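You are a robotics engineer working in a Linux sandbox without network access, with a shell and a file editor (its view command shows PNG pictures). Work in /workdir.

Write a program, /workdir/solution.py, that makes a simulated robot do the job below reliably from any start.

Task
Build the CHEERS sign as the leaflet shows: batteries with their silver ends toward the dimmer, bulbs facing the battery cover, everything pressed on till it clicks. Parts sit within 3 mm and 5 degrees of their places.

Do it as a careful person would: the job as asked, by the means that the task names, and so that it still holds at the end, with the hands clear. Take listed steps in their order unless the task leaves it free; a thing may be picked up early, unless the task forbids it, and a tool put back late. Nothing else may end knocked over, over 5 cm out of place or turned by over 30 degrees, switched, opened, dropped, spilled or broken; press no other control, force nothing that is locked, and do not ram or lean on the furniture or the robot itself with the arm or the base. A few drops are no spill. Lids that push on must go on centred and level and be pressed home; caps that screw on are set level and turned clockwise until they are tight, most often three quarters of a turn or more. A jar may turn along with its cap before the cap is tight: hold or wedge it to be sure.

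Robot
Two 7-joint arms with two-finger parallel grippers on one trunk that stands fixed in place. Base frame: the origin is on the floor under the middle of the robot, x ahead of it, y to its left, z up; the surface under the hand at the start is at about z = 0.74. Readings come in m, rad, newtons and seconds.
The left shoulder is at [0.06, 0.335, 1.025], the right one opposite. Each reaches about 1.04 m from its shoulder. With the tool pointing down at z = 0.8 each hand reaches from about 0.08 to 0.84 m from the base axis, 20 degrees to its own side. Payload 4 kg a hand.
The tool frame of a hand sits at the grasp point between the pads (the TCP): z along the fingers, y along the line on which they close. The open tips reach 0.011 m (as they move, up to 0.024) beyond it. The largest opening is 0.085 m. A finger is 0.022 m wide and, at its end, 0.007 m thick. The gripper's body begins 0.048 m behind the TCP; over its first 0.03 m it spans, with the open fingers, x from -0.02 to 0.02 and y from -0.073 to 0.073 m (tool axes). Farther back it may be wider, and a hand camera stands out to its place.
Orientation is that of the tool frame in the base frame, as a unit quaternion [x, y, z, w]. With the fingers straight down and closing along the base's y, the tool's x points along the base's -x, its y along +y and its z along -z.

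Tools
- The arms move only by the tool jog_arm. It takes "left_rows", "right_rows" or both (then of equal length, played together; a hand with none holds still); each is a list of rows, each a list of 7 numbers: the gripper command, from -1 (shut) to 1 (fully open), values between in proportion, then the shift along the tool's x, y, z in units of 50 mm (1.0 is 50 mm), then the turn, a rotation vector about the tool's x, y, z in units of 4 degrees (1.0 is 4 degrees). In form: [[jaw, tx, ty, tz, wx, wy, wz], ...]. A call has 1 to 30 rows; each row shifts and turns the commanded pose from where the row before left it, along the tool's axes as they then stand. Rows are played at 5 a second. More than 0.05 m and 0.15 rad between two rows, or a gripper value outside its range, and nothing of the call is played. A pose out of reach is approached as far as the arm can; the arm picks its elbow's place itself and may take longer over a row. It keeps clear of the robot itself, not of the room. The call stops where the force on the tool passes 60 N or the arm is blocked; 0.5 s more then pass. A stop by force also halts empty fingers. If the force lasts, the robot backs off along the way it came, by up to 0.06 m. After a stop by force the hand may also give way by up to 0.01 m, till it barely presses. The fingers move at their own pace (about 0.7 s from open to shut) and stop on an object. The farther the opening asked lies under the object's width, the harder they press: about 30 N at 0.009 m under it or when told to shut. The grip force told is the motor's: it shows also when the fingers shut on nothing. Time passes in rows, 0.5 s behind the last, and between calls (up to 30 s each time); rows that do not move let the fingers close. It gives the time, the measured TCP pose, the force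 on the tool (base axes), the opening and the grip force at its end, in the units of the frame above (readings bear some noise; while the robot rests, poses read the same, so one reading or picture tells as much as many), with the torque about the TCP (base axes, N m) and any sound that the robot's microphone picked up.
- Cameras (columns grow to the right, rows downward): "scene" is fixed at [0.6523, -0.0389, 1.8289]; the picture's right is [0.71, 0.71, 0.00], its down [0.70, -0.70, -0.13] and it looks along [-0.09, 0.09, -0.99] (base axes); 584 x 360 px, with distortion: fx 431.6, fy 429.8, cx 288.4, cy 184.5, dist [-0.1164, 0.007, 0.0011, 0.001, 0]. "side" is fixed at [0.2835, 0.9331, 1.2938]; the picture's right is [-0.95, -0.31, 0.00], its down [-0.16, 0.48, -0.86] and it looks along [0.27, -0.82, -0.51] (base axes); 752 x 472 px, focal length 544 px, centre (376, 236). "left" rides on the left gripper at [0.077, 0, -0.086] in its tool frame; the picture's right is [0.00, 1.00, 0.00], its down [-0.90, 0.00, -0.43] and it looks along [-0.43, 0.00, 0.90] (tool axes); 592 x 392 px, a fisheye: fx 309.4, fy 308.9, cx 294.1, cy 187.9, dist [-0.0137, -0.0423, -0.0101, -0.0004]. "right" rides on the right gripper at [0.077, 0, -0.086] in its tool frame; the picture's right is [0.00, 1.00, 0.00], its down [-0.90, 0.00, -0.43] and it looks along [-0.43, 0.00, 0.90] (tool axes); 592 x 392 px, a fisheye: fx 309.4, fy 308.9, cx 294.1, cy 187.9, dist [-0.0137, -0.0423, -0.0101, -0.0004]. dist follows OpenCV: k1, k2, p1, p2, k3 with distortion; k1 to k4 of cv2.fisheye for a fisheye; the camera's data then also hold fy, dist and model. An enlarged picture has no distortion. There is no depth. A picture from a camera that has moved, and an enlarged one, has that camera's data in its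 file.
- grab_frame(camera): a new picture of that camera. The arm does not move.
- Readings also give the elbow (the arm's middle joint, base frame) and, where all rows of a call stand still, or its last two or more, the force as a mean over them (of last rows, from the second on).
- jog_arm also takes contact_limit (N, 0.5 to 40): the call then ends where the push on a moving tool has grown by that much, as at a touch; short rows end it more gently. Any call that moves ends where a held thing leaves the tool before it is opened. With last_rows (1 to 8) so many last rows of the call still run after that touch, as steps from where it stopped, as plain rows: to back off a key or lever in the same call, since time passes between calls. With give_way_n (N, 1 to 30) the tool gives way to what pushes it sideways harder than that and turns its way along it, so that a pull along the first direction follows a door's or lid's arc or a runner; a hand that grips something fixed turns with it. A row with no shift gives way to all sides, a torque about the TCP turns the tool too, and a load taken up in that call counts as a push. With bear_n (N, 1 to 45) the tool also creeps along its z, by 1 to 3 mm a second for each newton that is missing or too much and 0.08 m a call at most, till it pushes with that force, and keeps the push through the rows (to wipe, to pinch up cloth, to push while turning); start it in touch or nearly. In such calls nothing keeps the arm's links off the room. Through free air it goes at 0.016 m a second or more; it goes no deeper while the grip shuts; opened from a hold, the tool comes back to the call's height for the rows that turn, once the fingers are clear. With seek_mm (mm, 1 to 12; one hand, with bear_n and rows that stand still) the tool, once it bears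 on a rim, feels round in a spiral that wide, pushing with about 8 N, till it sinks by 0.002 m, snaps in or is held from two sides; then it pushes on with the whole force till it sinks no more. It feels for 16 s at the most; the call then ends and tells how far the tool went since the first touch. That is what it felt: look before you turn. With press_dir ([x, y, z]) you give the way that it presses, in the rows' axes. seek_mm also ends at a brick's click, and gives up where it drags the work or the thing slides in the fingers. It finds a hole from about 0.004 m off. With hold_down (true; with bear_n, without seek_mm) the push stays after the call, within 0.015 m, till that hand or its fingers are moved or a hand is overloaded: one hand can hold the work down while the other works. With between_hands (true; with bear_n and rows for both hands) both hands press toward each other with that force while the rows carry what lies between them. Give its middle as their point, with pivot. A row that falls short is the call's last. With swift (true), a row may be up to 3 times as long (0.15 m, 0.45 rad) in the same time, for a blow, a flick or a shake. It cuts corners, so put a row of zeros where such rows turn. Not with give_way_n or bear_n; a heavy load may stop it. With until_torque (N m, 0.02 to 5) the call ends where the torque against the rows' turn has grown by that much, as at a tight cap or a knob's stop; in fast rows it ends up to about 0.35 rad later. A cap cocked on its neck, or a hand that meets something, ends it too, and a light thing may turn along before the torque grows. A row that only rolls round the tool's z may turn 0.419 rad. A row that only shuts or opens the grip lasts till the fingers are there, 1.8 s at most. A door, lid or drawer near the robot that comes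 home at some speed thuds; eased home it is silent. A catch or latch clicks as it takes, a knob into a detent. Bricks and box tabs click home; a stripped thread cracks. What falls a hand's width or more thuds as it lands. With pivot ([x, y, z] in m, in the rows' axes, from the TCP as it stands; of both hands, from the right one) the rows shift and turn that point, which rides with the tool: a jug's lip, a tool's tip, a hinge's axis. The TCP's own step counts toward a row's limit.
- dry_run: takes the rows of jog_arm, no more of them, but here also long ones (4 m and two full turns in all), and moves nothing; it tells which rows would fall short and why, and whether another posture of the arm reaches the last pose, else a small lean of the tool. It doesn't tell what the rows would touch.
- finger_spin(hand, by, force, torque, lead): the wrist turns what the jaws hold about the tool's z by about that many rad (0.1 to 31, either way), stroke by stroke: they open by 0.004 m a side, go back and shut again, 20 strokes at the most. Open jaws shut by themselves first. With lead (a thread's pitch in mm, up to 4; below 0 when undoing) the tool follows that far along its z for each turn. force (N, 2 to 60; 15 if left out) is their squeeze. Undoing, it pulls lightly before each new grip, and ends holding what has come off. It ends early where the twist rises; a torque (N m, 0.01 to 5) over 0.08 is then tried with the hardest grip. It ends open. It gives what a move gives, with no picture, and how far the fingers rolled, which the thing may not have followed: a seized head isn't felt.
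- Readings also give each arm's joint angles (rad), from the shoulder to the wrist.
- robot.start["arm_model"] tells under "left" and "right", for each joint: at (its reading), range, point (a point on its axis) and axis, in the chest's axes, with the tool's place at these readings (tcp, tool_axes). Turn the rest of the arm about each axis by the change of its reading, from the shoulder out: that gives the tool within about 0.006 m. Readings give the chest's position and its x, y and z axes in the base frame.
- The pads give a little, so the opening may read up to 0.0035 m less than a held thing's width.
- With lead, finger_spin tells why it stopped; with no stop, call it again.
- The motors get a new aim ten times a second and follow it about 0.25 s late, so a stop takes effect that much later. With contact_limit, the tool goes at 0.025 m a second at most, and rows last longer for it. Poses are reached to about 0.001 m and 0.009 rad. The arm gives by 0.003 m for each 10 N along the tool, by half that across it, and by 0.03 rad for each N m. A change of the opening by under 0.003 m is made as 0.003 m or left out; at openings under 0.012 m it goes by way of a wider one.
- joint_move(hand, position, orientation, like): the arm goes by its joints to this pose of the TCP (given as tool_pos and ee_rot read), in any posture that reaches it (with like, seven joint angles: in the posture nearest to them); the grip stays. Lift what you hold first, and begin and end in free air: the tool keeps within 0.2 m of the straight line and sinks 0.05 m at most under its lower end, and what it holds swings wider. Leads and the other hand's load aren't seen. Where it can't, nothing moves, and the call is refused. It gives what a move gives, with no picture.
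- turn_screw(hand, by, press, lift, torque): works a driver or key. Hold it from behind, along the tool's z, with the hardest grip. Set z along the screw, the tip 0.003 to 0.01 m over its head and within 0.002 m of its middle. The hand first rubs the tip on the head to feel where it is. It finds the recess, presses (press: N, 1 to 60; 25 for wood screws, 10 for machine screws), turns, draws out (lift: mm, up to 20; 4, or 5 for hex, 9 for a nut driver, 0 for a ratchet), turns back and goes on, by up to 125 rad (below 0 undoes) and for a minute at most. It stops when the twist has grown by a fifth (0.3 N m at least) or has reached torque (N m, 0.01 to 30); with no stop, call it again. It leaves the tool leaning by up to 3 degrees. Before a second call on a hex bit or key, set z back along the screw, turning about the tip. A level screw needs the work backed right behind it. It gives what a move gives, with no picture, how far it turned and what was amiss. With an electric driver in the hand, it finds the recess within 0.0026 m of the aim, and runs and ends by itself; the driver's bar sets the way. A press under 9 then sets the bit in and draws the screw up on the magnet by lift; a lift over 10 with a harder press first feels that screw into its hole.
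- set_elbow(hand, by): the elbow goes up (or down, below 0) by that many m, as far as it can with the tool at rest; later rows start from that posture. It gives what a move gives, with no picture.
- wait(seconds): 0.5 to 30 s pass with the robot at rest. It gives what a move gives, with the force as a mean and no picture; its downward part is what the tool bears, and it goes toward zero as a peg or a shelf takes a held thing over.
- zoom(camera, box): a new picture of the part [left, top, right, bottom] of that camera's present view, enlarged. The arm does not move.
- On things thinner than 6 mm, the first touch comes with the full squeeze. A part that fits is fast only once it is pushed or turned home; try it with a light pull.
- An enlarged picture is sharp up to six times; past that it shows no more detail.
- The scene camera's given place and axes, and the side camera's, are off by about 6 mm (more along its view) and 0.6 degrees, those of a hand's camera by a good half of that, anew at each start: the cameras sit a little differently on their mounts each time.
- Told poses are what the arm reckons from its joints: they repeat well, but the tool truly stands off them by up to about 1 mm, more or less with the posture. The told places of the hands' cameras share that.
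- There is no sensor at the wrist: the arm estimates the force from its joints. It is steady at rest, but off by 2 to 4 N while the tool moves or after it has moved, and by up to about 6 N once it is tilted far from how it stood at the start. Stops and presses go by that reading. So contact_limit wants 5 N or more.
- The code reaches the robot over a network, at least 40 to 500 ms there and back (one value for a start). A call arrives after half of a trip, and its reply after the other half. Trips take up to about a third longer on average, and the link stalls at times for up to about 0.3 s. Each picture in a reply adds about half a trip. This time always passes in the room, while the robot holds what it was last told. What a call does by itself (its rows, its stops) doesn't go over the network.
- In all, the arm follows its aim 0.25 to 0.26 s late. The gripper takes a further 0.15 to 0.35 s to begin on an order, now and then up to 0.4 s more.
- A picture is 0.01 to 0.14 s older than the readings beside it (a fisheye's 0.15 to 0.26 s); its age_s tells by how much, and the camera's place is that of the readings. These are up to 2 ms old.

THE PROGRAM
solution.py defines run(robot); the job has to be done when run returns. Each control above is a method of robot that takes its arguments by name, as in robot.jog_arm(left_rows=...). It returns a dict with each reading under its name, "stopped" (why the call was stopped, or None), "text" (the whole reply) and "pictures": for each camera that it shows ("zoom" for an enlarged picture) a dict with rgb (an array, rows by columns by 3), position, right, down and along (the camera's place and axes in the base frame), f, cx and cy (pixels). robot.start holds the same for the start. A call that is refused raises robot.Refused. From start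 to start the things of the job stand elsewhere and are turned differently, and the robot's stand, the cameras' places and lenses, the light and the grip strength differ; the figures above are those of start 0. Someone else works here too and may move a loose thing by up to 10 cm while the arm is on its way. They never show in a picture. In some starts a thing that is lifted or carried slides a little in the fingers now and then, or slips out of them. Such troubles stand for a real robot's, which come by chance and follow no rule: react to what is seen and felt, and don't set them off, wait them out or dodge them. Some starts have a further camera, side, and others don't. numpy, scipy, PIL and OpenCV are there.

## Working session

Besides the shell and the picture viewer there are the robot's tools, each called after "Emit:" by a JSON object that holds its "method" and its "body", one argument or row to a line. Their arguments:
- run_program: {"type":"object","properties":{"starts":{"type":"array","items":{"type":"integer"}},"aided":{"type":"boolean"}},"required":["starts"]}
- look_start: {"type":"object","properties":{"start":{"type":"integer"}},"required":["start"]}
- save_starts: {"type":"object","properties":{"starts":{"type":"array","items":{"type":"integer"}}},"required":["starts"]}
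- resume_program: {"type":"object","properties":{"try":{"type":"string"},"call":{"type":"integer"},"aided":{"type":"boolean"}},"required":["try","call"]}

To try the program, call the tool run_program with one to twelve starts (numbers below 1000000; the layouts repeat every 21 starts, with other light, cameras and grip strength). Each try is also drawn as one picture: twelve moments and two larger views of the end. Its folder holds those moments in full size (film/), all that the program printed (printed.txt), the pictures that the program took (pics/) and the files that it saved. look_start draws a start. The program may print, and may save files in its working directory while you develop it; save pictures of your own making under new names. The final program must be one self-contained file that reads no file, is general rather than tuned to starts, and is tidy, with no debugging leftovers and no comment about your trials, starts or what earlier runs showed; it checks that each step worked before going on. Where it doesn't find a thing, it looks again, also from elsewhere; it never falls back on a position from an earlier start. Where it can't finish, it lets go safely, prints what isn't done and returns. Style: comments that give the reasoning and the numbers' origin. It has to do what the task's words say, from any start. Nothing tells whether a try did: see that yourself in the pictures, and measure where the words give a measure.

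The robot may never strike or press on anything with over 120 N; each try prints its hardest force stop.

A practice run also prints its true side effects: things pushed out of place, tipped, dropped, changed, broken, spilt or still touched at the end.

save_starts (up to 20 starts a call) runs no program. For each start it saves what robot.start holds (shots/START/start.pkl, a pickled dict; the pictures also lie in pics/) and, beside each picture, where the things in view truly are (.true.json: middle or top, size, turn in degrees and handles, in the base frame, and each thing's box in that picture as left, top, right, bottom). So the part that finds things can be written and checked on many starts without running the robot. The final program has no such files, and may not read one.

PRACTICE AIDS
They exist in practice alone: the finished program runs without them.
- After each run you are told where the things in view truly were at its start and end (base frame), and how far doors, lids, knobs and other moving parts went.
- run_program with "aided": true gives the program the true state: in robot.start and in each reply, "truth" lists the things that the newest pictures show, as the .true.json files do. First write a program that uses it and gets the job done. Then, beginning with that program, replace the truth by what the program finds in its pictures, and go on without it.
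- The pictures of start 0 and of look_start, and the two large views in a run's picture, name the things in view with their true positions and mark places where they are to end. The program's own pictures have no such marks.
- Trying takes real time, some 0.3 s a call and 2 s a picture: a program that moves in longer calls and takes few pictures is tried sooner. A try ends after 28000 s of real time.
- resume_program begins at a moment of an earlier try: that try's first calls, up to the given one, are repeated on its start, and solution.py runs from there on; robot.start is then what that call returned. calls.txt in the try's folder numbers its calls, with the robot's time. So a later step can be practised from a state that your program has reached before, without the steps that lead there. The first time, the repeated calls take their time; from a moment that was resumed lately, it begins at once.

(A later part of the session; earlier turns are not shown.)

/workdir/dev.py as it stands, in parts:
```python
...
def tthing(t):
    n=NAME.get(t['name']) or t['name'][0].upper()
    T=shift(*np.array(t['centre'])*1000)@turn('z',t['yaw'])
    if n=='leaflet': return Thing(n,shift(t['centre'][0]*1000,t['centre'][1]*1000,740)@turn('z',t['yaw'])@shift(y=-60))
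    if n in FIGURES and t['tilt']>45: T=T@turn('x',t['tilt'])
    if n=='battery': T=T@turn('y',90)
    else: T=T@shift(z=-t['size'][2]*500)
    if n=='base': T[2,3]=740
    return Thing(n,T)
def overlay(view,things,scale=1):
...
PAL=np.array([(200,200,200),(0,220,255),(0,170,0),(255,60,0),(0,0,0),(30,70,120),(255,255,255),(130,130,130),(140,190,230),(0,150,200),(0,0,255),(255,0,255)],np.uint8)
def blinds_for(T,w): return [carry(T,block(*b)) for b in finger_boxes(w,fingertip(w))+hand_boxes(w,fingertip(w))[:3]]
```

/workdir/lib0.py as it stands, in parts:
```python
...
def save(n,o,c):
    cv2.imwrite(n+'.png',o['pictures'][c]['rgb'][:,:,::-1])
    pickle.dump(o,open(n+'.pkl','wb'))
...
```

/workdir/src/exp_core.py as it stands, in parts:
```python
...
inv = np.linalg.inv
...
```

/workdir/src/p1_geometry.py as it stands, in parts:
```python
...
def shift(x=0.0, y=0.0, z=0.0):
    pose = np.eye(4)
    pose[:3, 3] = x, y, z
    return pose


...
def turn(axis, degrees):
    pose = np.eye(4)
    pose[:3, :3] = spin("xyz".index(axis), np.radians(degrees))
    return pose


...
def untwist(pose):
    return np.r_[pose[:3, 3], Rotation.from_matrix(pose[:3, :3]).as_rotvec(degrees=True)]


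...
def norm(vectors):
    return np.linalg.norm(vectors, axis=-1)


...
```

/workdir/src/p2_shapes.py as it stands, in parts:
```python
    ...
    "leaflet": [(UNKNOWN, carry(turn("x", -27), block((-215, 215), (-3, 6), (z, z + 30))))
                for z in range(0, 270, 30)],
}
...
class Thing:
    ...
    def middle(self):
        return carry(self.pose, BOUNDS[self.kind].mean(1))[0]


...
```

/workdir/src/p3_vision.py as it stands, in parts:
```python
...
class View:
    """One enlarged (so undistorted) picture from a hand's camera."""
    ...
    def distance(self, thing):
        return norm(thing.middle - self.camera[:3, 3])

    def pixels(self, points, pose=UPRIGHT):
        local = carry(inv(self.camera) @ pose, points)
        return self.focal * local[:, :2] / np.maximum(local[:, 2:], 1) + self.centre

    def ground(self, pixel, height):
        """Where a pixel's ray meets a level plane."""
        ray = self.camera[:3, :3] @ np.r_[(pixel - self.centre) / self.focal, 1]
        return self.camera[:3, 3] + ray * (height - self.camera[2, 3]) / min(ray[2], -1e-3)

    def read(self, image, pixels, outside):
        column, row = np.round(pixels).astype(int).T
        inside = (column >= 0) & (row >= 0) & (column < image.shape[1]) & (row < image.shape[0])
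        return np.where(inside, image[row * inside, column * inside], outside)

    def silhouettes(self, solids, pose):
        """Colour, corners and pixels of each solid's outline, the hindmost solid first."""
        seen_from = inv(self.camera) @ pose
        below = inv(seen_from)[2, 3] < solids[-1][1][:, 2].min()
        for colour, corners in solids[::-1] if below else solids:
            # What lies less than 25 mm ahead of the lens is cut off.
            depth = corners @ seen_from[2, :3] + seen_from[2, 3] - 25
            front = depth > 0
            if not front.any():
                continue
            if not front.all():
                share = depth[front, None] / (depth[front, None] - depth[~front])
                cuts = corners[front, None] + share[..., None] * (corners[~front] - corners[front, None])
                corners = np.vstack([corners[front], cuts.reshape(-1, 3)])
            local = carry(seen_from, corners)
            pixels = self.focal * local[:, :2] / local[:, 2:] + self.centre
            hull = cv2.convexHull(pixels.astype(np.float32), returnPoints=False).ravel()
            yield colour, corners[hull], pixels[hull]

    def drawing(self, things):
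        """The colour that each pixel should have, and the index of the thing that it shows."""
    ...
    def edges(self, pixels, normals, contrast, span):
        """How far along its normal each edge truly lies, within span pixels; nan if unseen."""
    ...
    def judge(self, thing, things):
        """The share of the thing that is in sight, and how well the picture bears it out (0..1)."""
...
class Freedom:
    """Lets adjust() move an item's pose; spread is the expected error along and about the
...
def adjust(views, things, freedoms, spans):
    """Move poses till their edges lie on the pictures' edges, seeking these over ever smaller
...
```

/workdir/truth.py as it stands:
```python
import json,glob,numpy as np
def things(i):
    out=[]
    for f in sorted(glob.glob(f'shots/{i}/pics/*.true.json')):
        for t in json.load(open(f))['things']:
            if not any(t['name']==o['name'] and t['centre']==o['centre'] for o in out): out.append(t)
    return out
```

```bash
cd /workdir; sed -i 's/for z in range(0, 270, 30)/for z in range(0, 300, 30)/' src/p2_shapes.py; sed -i 's/shift(y=-60)/shift(y=-96)/' dev.py
cat > t1.py <<'E'
from dev import *
import truth
NOM=shift(77,0,-86); NOM[:3,:3]=np.c_[[0,1,0],[-.903,0,-.43],[-.43,0,.903]]
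def load(f,mount,w=85):
    o=pickle.load(open(f,'rb')); p=o['pictures']['zoom']
    v=View(p,mount,[]); T=v.told@inv(NOM)
    v=View(p,mount,blinds_for(T,w)); v.tool=T; v.truth=o.get('truth'); return v
if __name__=='__main__':
    things=[tthing(t) for t in truth.things(0)]
    base=next(t for t in things if t.kind=='base')
    m=Thing('mount',np.eye(4))
    vs=[load(f'runs/004_start0/base{i:02d}.pkl',m) for i in range(16)]
    for sel in([0,3,6,9],[1,5,10,14],[2,7,12,15],range(16)):
        m.pose=np.eye(4); base.pose=shift(558,153,740)@turn('z',-89); t=time.time()
        r=adjust([vs[i] for i in sel],things,[Freedom(base,shift(*base.middle),(10,10,2,0,0,3)),Freedom(m,np.eye(4),(4,4,6,.4,.4,.4))],(10,6,3,1.5,1))
        print(r,untwist(m.pose),untwist(base.pose),time.time()-t)
    np.save('cal0_left2.npy',m.pose)
    ims=[]
    for n in 'HERSB':
        v=[load(f'runs/005_start0/{n}{i}.pkl',m) for i in range(4)]
        c=v[0].ground(np.array([296,296]),750); th=min((t for t in things if t.kind==(n if n!='B' else 'battery')),key=lambda t:norm(t.middle-c))
        p0=th.pose.copy()
        r=adjust(v,things,[Freedom(th,shift(*th.middle),(5,5,5,3,3,5) if n!='B' else (5,5,5,0,0,5))],(5,3,1.5,1))
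        print(n,r,th.middle-Thing(th.kind,p0).middle,untwist(th.pose@inv(p0))[3:],[np.round(x.judge(th,things),2) for x in v])
        ims+=[overlay(v[0],things),overlay(v[2],things)]
    ims+=[overlay(vs[5],things),PAL[vs[5].colours]]
    cv2.imwrite('v/m.png',np.vstack([np.hstack(ims[i:i+3]) for i in range(0,12,3)]))
E
python t1.py
```

```text
Traceback (most recent call last):
  File "/workdir/t1.py", line 12, in <module>
    vs=[load(f'runs/004_start0/base{i:02d}.pkl',m) for i in range(16)]
        ~~~~^^^^^^^^^^^^^^^^^^^^^^^^^^^^^^^^^^^^^^
  File "/workdir/t1.py", line 6, in load
    v=View(p,mount,[]); T=v.told@inv(NOM)
  File "<string>", line 304, in __init__
  File "<string>", line 332, in silhouettes
IndexError: list index out of range
```

View /workdir/v/m.png

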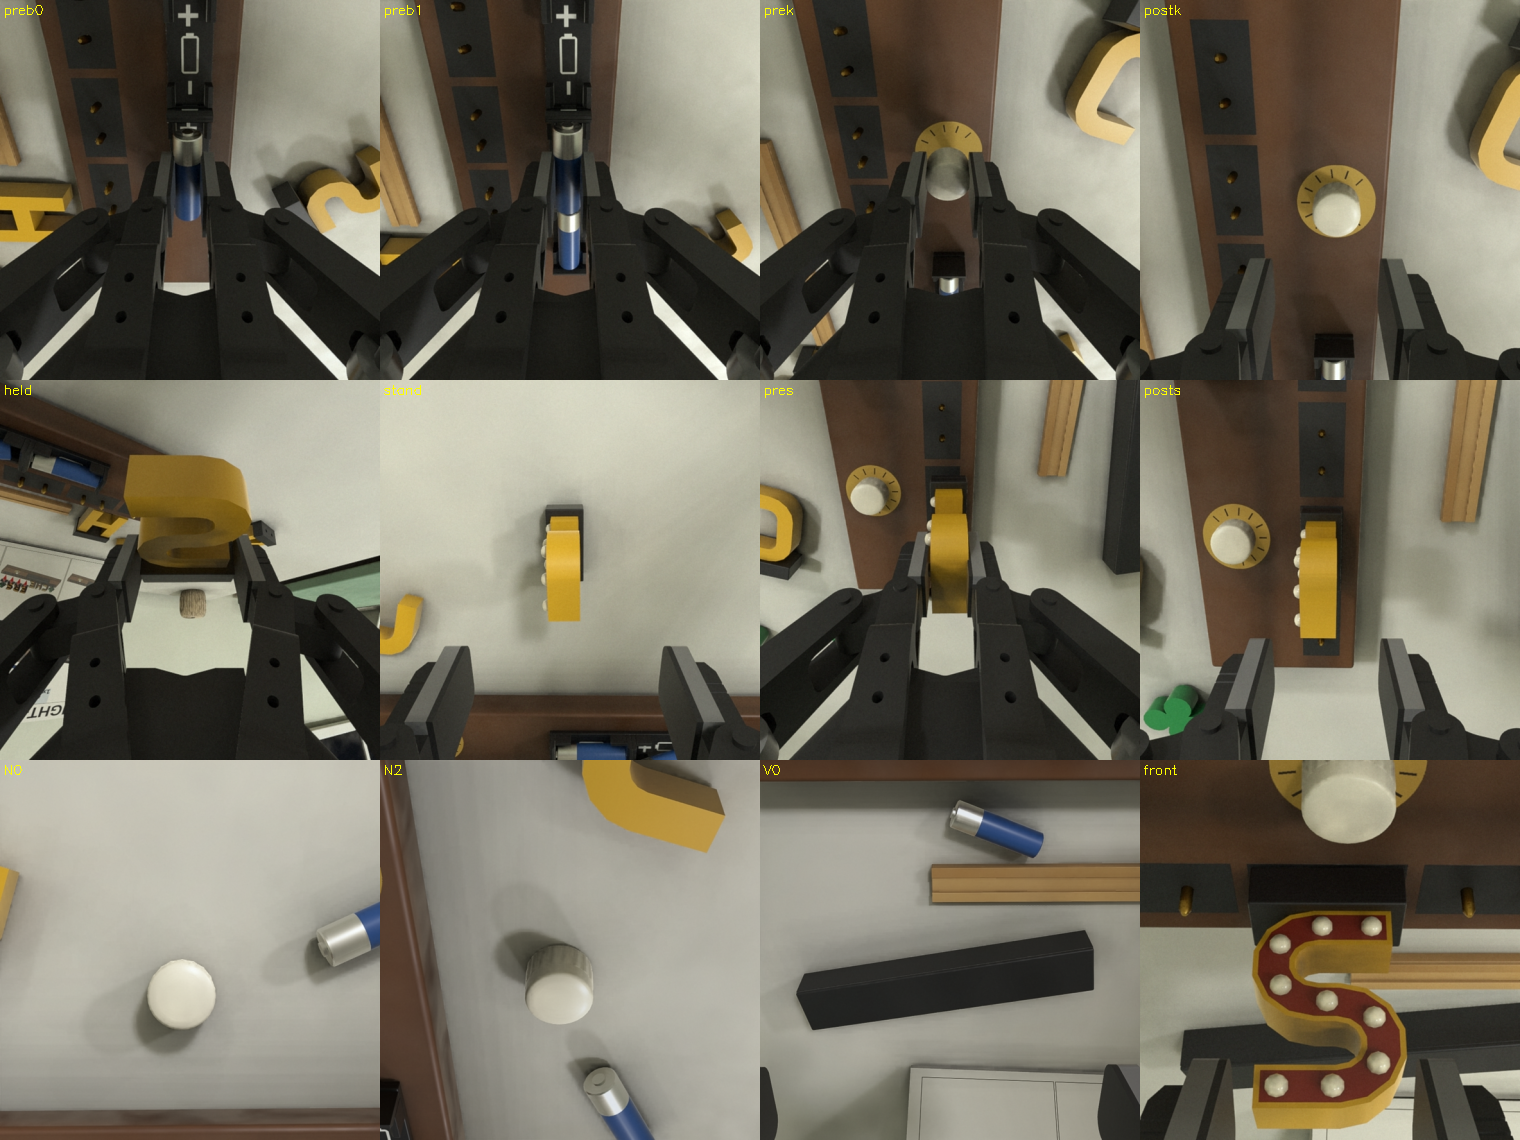

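```bash
cd /workdir; sed -i 's/below = inv(seen_from)\[2, 3\] < solids\[-1\]\[1\]\[:, 2\].min()/below = inv(seen_from)[2, 3] < solids[0][1][:, 2].max()/' src/p3_vision.py
sed -i 's/v=View(p,mount,\[\]);/v=View(p,mount,blinds_for(np.eye(4),w));/' t1.py; python t1.py
```

```text
0.6814378677204338 [ 0.9   1.84 -7.46  0.07  0.08  0.05] [555.37 148.15 740.52   0.     0.   -89.99] 0.2407221794128418
0.808100000043906 [ 1.34  2.61 -6.23  0.25 -0.01 -0.05] [555.5  148.23 739.98   0.     0.   -89.88] 0.2472543716430664
0.6691965762993703 [ 1.48  2.49 -6.58  0.27 -0.07  0.01] [555.29 148.11 740.    -0.    -0.   -90.  ] 0.22954702377319336
0.768636381881026 [ 1.28  2.73 -6.59  0.33 -0.02  0.05] [555.32 148.18 740.     0.     0.   -90.  ] 0.9395022392272949
H 1.2202505228098217 [ 0.07 -2.47 -0.78] [ 0.17 -0.7  -0.39] [array([1.  , 0.87]), array([0.96, 0.92]), array([1.  , 0.79]), array([0.99, 0.91])]
E 1.1596801462268826 [ 1.09 -1.77 -0.92] [-0.38 -0.33 -0.14] [array([1.  , 0.79]), array([1.  , 0.83]), array([1.  , 0.73]), array([1.  , 0.76])]
R 1.0843581515466665 [ 0.24 -2.19 -0.66] [-0.04  0.26  0.36] [array([1.  , 0.92]), array([1.  , 0.87]), array([1.  , 0.87]), array([1.  , 0.89])]Traceback (most recent call last):
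  File "/workdir/t1.py", line 20, in <module>
    v=[load(f'runs/005_start0/{n}{i}.pkl',m) for i in range(4)]
       ~~~~^^^^^^^^^^^^^^^^^^^^^^^^^^^^^^^^^
  File "/workdir/t1.py", line 5, in load
    o=pickle.load(open(f,'rb')); p=o['pictures']['zoom']
                  ~~~~^^^^^^^^
FileNotFoundError: [Errno 2] No such file or directory: 'runs/005_start0/S1.pkl'
```

View /workdir/v/m.png

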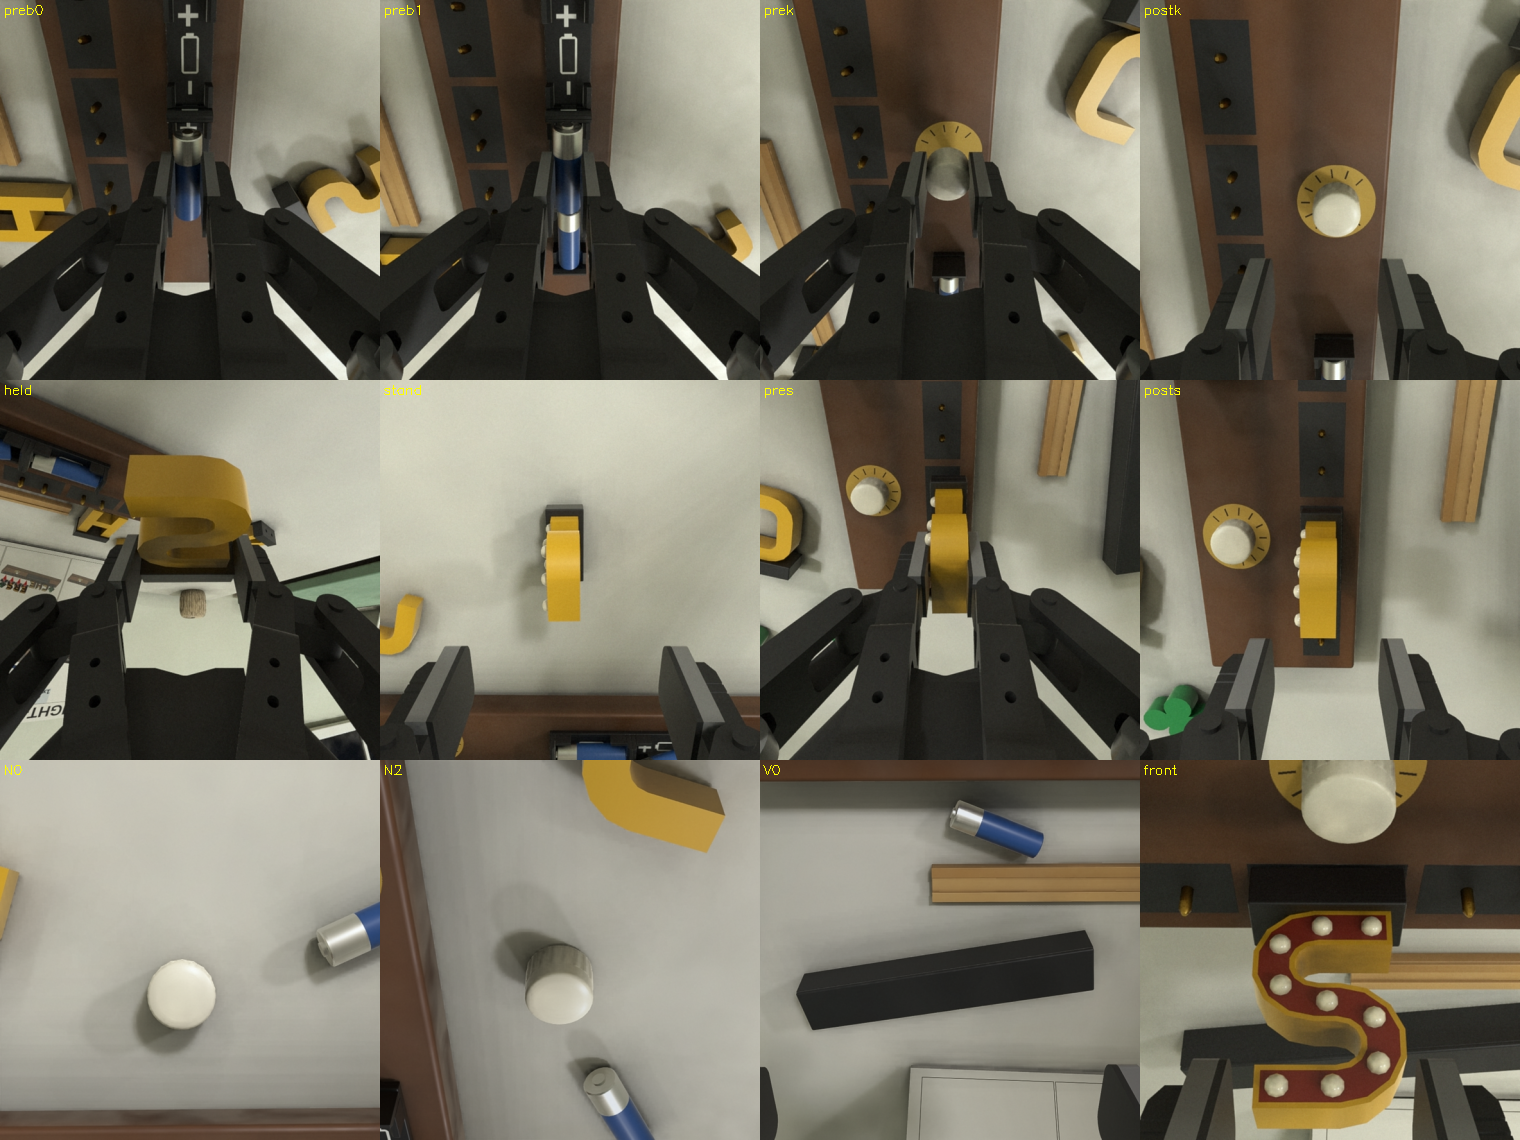

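```bash
cd /workdir; rm v/m.png; python - <<'E'
import re
s=open('t1.py').read()
s=s.replace("v=[load(f'runs/005_start0/{n}{i}.pkl',m) for i in range(4)]","v=[load(f,m if n in 'HERSB' else m2) for f in sorted(glob.glob(f'runs/005_start0/{n}?.pkl'))]")
s=s.replace("ims=[]","ims=[]; m2=Thing('m',np.eye(4))").replace("'HERSB':\n        v","'HERSBCKN':\n        v")
s=s.replace("(n if n!='B' else 'battery')","{'B':'battery','K':'shamrock','N':'knob'}.get(n,n)")
s=s.replace("r=adjust(v,things","v=v if n in 'HERSB' else v[-1:]\n        r=adjust(v,things").replace("(5,3,1.5,1))","(8,5,3,1.5,1))")
s=s.replace("ims+=[overlay(v[0],things),overlay(v[2],things)]","ims+=[overlay(v[-1],things)]").replace("ims+=[overlay(vs[5],things),PAL[vs[5].colours]]","ims+=[overlay(vs[5],things)]").replace("range(0,12,3)","range(0,9,3)")
open('t1.py','w').write(s)
E
python t1.py | tail -8
```

```text
H 1.2218481410077777 [ 0.07 -2.47 -0.78] [ 0.17 -0.7  -0.39] [array([1.  , 0.87]), array([0.96, 0.92]), array([1.  , 0.79]), array([0.99, 0.91])]
E 1.1597991486494494 [ 1.09 -1.77 -0.92] [-0.38 -0.33 -0.14] [array([1.  , 0.79]), array([1.  , 0.83]), array([1.  , 0.73]), array([1.  , 0.76])]
R 1.084242377529765 [ 0.24 -2.19 -0.66] [-0.05  0.26  0.35] [array([1.  , 0.93]), array([1.  , 0.87]), array([1.  , 0.87]), array([1.  , 0.89])]
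S 1.2647211483409309 [ 0.66 -2.27 -0.38] [0.06 0.1  0.23] [array([1. , 0.9]), array([1.  , 0.79]), array([1.  , 0.79])]
B 1.1002306127227228 [-0.01 -1.79  0.11] [-0.   -0.    0.01] [array([1.  , 0.93]), array([1.  , 0.89]), array([1.  , 0.89]), array([1.  , 0.91])]
C 1.0917236444353724 [-3.68 -4.07 -3.5 ] [-1.27  0.59 -0.24] [array([1.  , 0.86])]
K 1.0197673951568738 [-3.91 -4.36 -3.8 ] [-0.53 -0.54  0.99] [array([1.  , 0.93])]
N 0.5425175156742584 [-3.98  1.5   1.35] [-0.45  0.33  0.06] [array([1.  , 0.93])]
```

View /workdir/v/m.png

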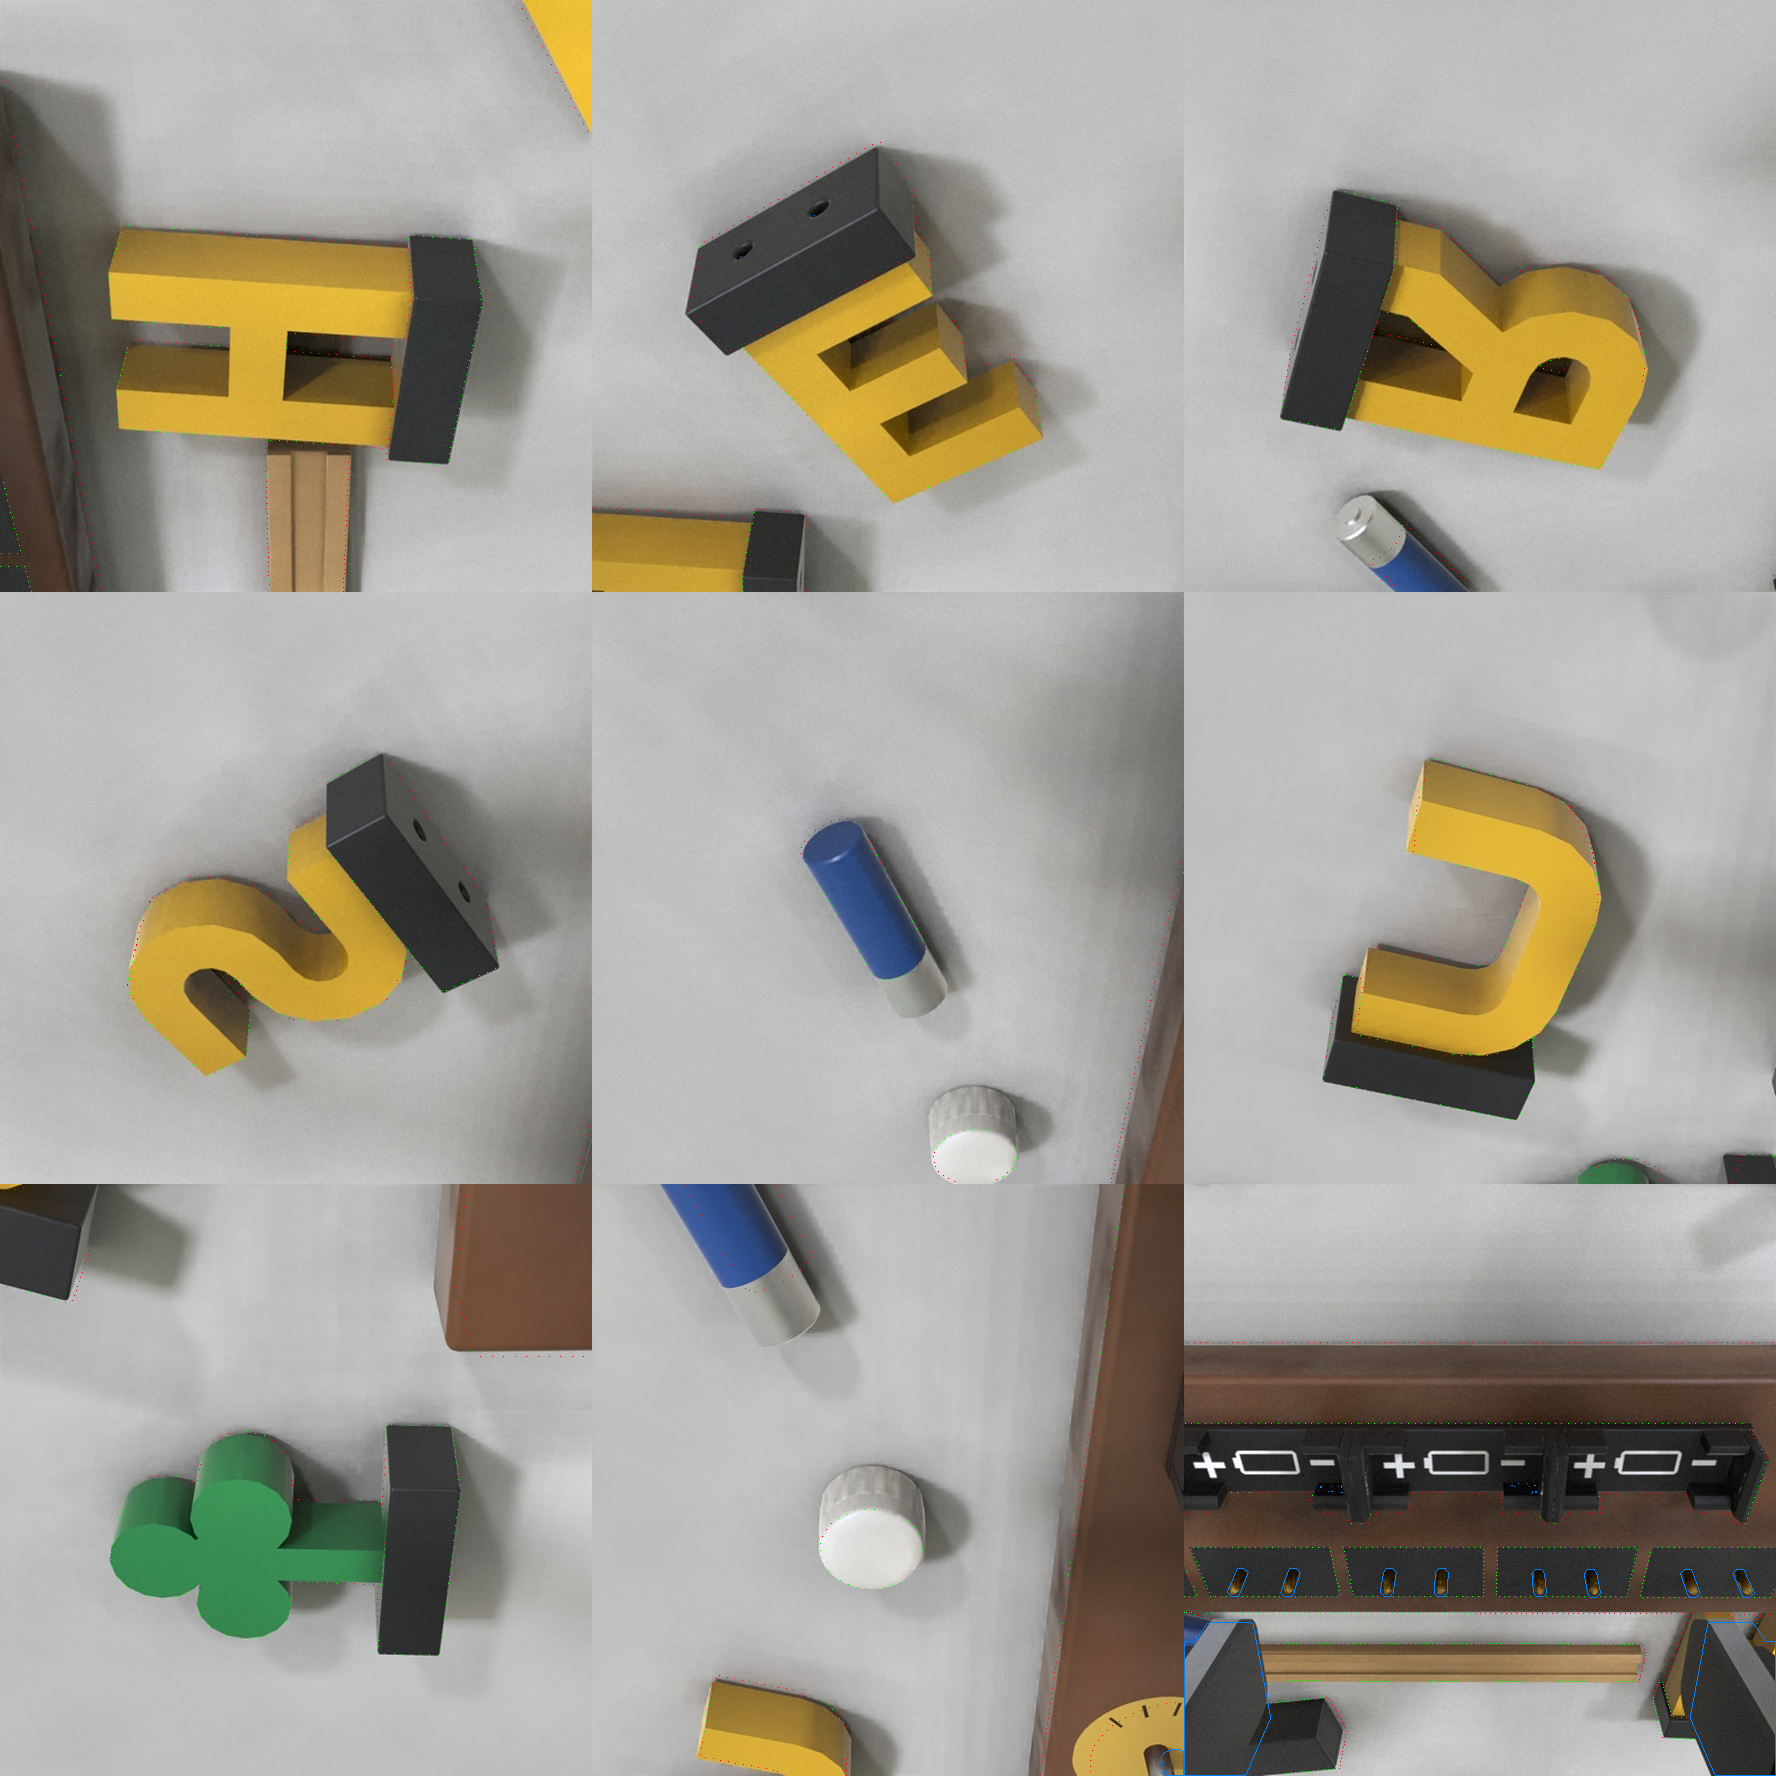

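```bash
cd /workdir; cat > t2.py <<'E'
from t1 import *
things=[tthing(t) for t in truth.things(0)]
m=Thing('mount',np.load('cal0_left2.npy')); m2=Thing('m',np.eye(4))
for n in 'HERSBCKN':
    v=[load(f,m if n in 'HERSB' else m2) for f in sorted(glob.glob(f'runs/005_start0/{n}?.pkl'))]
    c=v[0].ground(np.array([296,296]),750); kind={'B':'battery','K':'shamrock','N':'knob'}.get(n,n)
    th=min((t for t in things if t.kind==kind),key=lambda t:norm(t.middle-c))
    # every view gets its own small camera shift, so arm errors do not blur the sizes
    for x in v: x.mount=Thing('m',x.mount.pose.copy())
    fr=lambda:[Freedom(th,shift(*th.middle),(5,5,5,3,3,5) if n!='B' else (5,5,5,0,0,5))]+[Freedom(x.mount,np.eye(4),(1,1,.5,0,0,.1) if n in 'HERSB' else (3,3,3,0,0,.3)) for x in v]
    r=adjust(v,things,fr(),(8,5,3,1.5,1,1))
    ims=[]
    for x in v[:4]:
        d=x.drawing(things); P,N,C=x.rim(th,things,d); px=x.pixels(P,th.pose); e=x.edges(px,N,C,8)*x.distance(th)/x.focal
        ims.append((P,e))
    P=np.vstack([a for a,b in ims]); e=np.concatenate([b for a,b in ims])
    f=lambda k:'%.2f(%d)'%(np.nanmedian(e[k]),k.sum()) if k.any() else '-'
    X,Y,Z=P.T
    if kind in FIGURES:
        foot=(Z<14.01)&((abs(Y)>9.1)|(abs(X)>22.5))
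        print(n,'%.2f'%r,'foot xedge',f(foot&(abs(X)>23)),'back',f(foot&(abs(X)<22)&(Y>0)),'front',f(foot&(abs(X)<22)&(Y<0)),'| body back',f(~foot&(Y>8.9)),'front',f(~foot&(Y<-8.9)),'top back',f((Z>72)&(Y>8.9)),'ends',f(~foot&(abs(X-19)<.01)),'mid',f(~foot&(abs(X-13)<.01)), 'z',th.middle[2].round(1))
    else: print(n,'%.2f'%r,[(z,f(abs(Z-z)<.01)) for z in (-25,11,24,0,16.5,17.2)],'side',f((Z>-24)&(Z<10)), th.middle)
E
python t2.py 2>/dev/null
```

```text
H 0.85 foot xedge -0.10(108) back 0.02(88) front -0.16(30) | body back -0.00(330) front -0.82(234) top back 0.06(40) ends 0.05(8) mid 0.06(8) z 750.8
E 0.96 foot xedge 0.01(141) back 0.03(88) front -0.05(67) | body back -0.06(250) front -0.37(179) top back -0.05(71) ends -0.00(97) mid 0.00(62) z 749.5
R 1.01 foot xedge -0.09(116) back 0.02(110) front -0.13(47) | body back -0.03(271) front -0.39(183) top back 0.04(78) ends -0.19(3) mid 1.15(1) z 750.3
S 1.12 foot xedge -0.06(103) back 0.01(66) front 1.00(34) | body back 0.00(232) front -0.59(132) top back 0.02(42) ends -0.08(45) mid - z 750.8
B 0.87 [(-25, '-0.41(44)'), (11, '-0.08(44)'), (24, '-'), (0, '-'), (16.5, '-'), (17.2, '-')] side -0.12(135) [438.06 146.69 745.84]
C 1.23 foot xedge -0.19(144) back -0.03(88) front -0.37(54) | body back -0.03(240) front -0.19(184) top back -0.06(55) ends 0.53(110) mid - z 748.2
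K 0.92 foot xedge 0.03(148) back -0.02(88) front -0.09(54) | body back 0.03(237) front -0.34(105) top back 0.15(12) ends -0.05(2) mid - z 747.3
N 0.73 [(-25, '-'), (11, '-'), (24, '-'), (0, '-'), (16.5, '0.09(56)'), (17.2, '0.05(77)')] side - [462.2   74.66 751.04]
```

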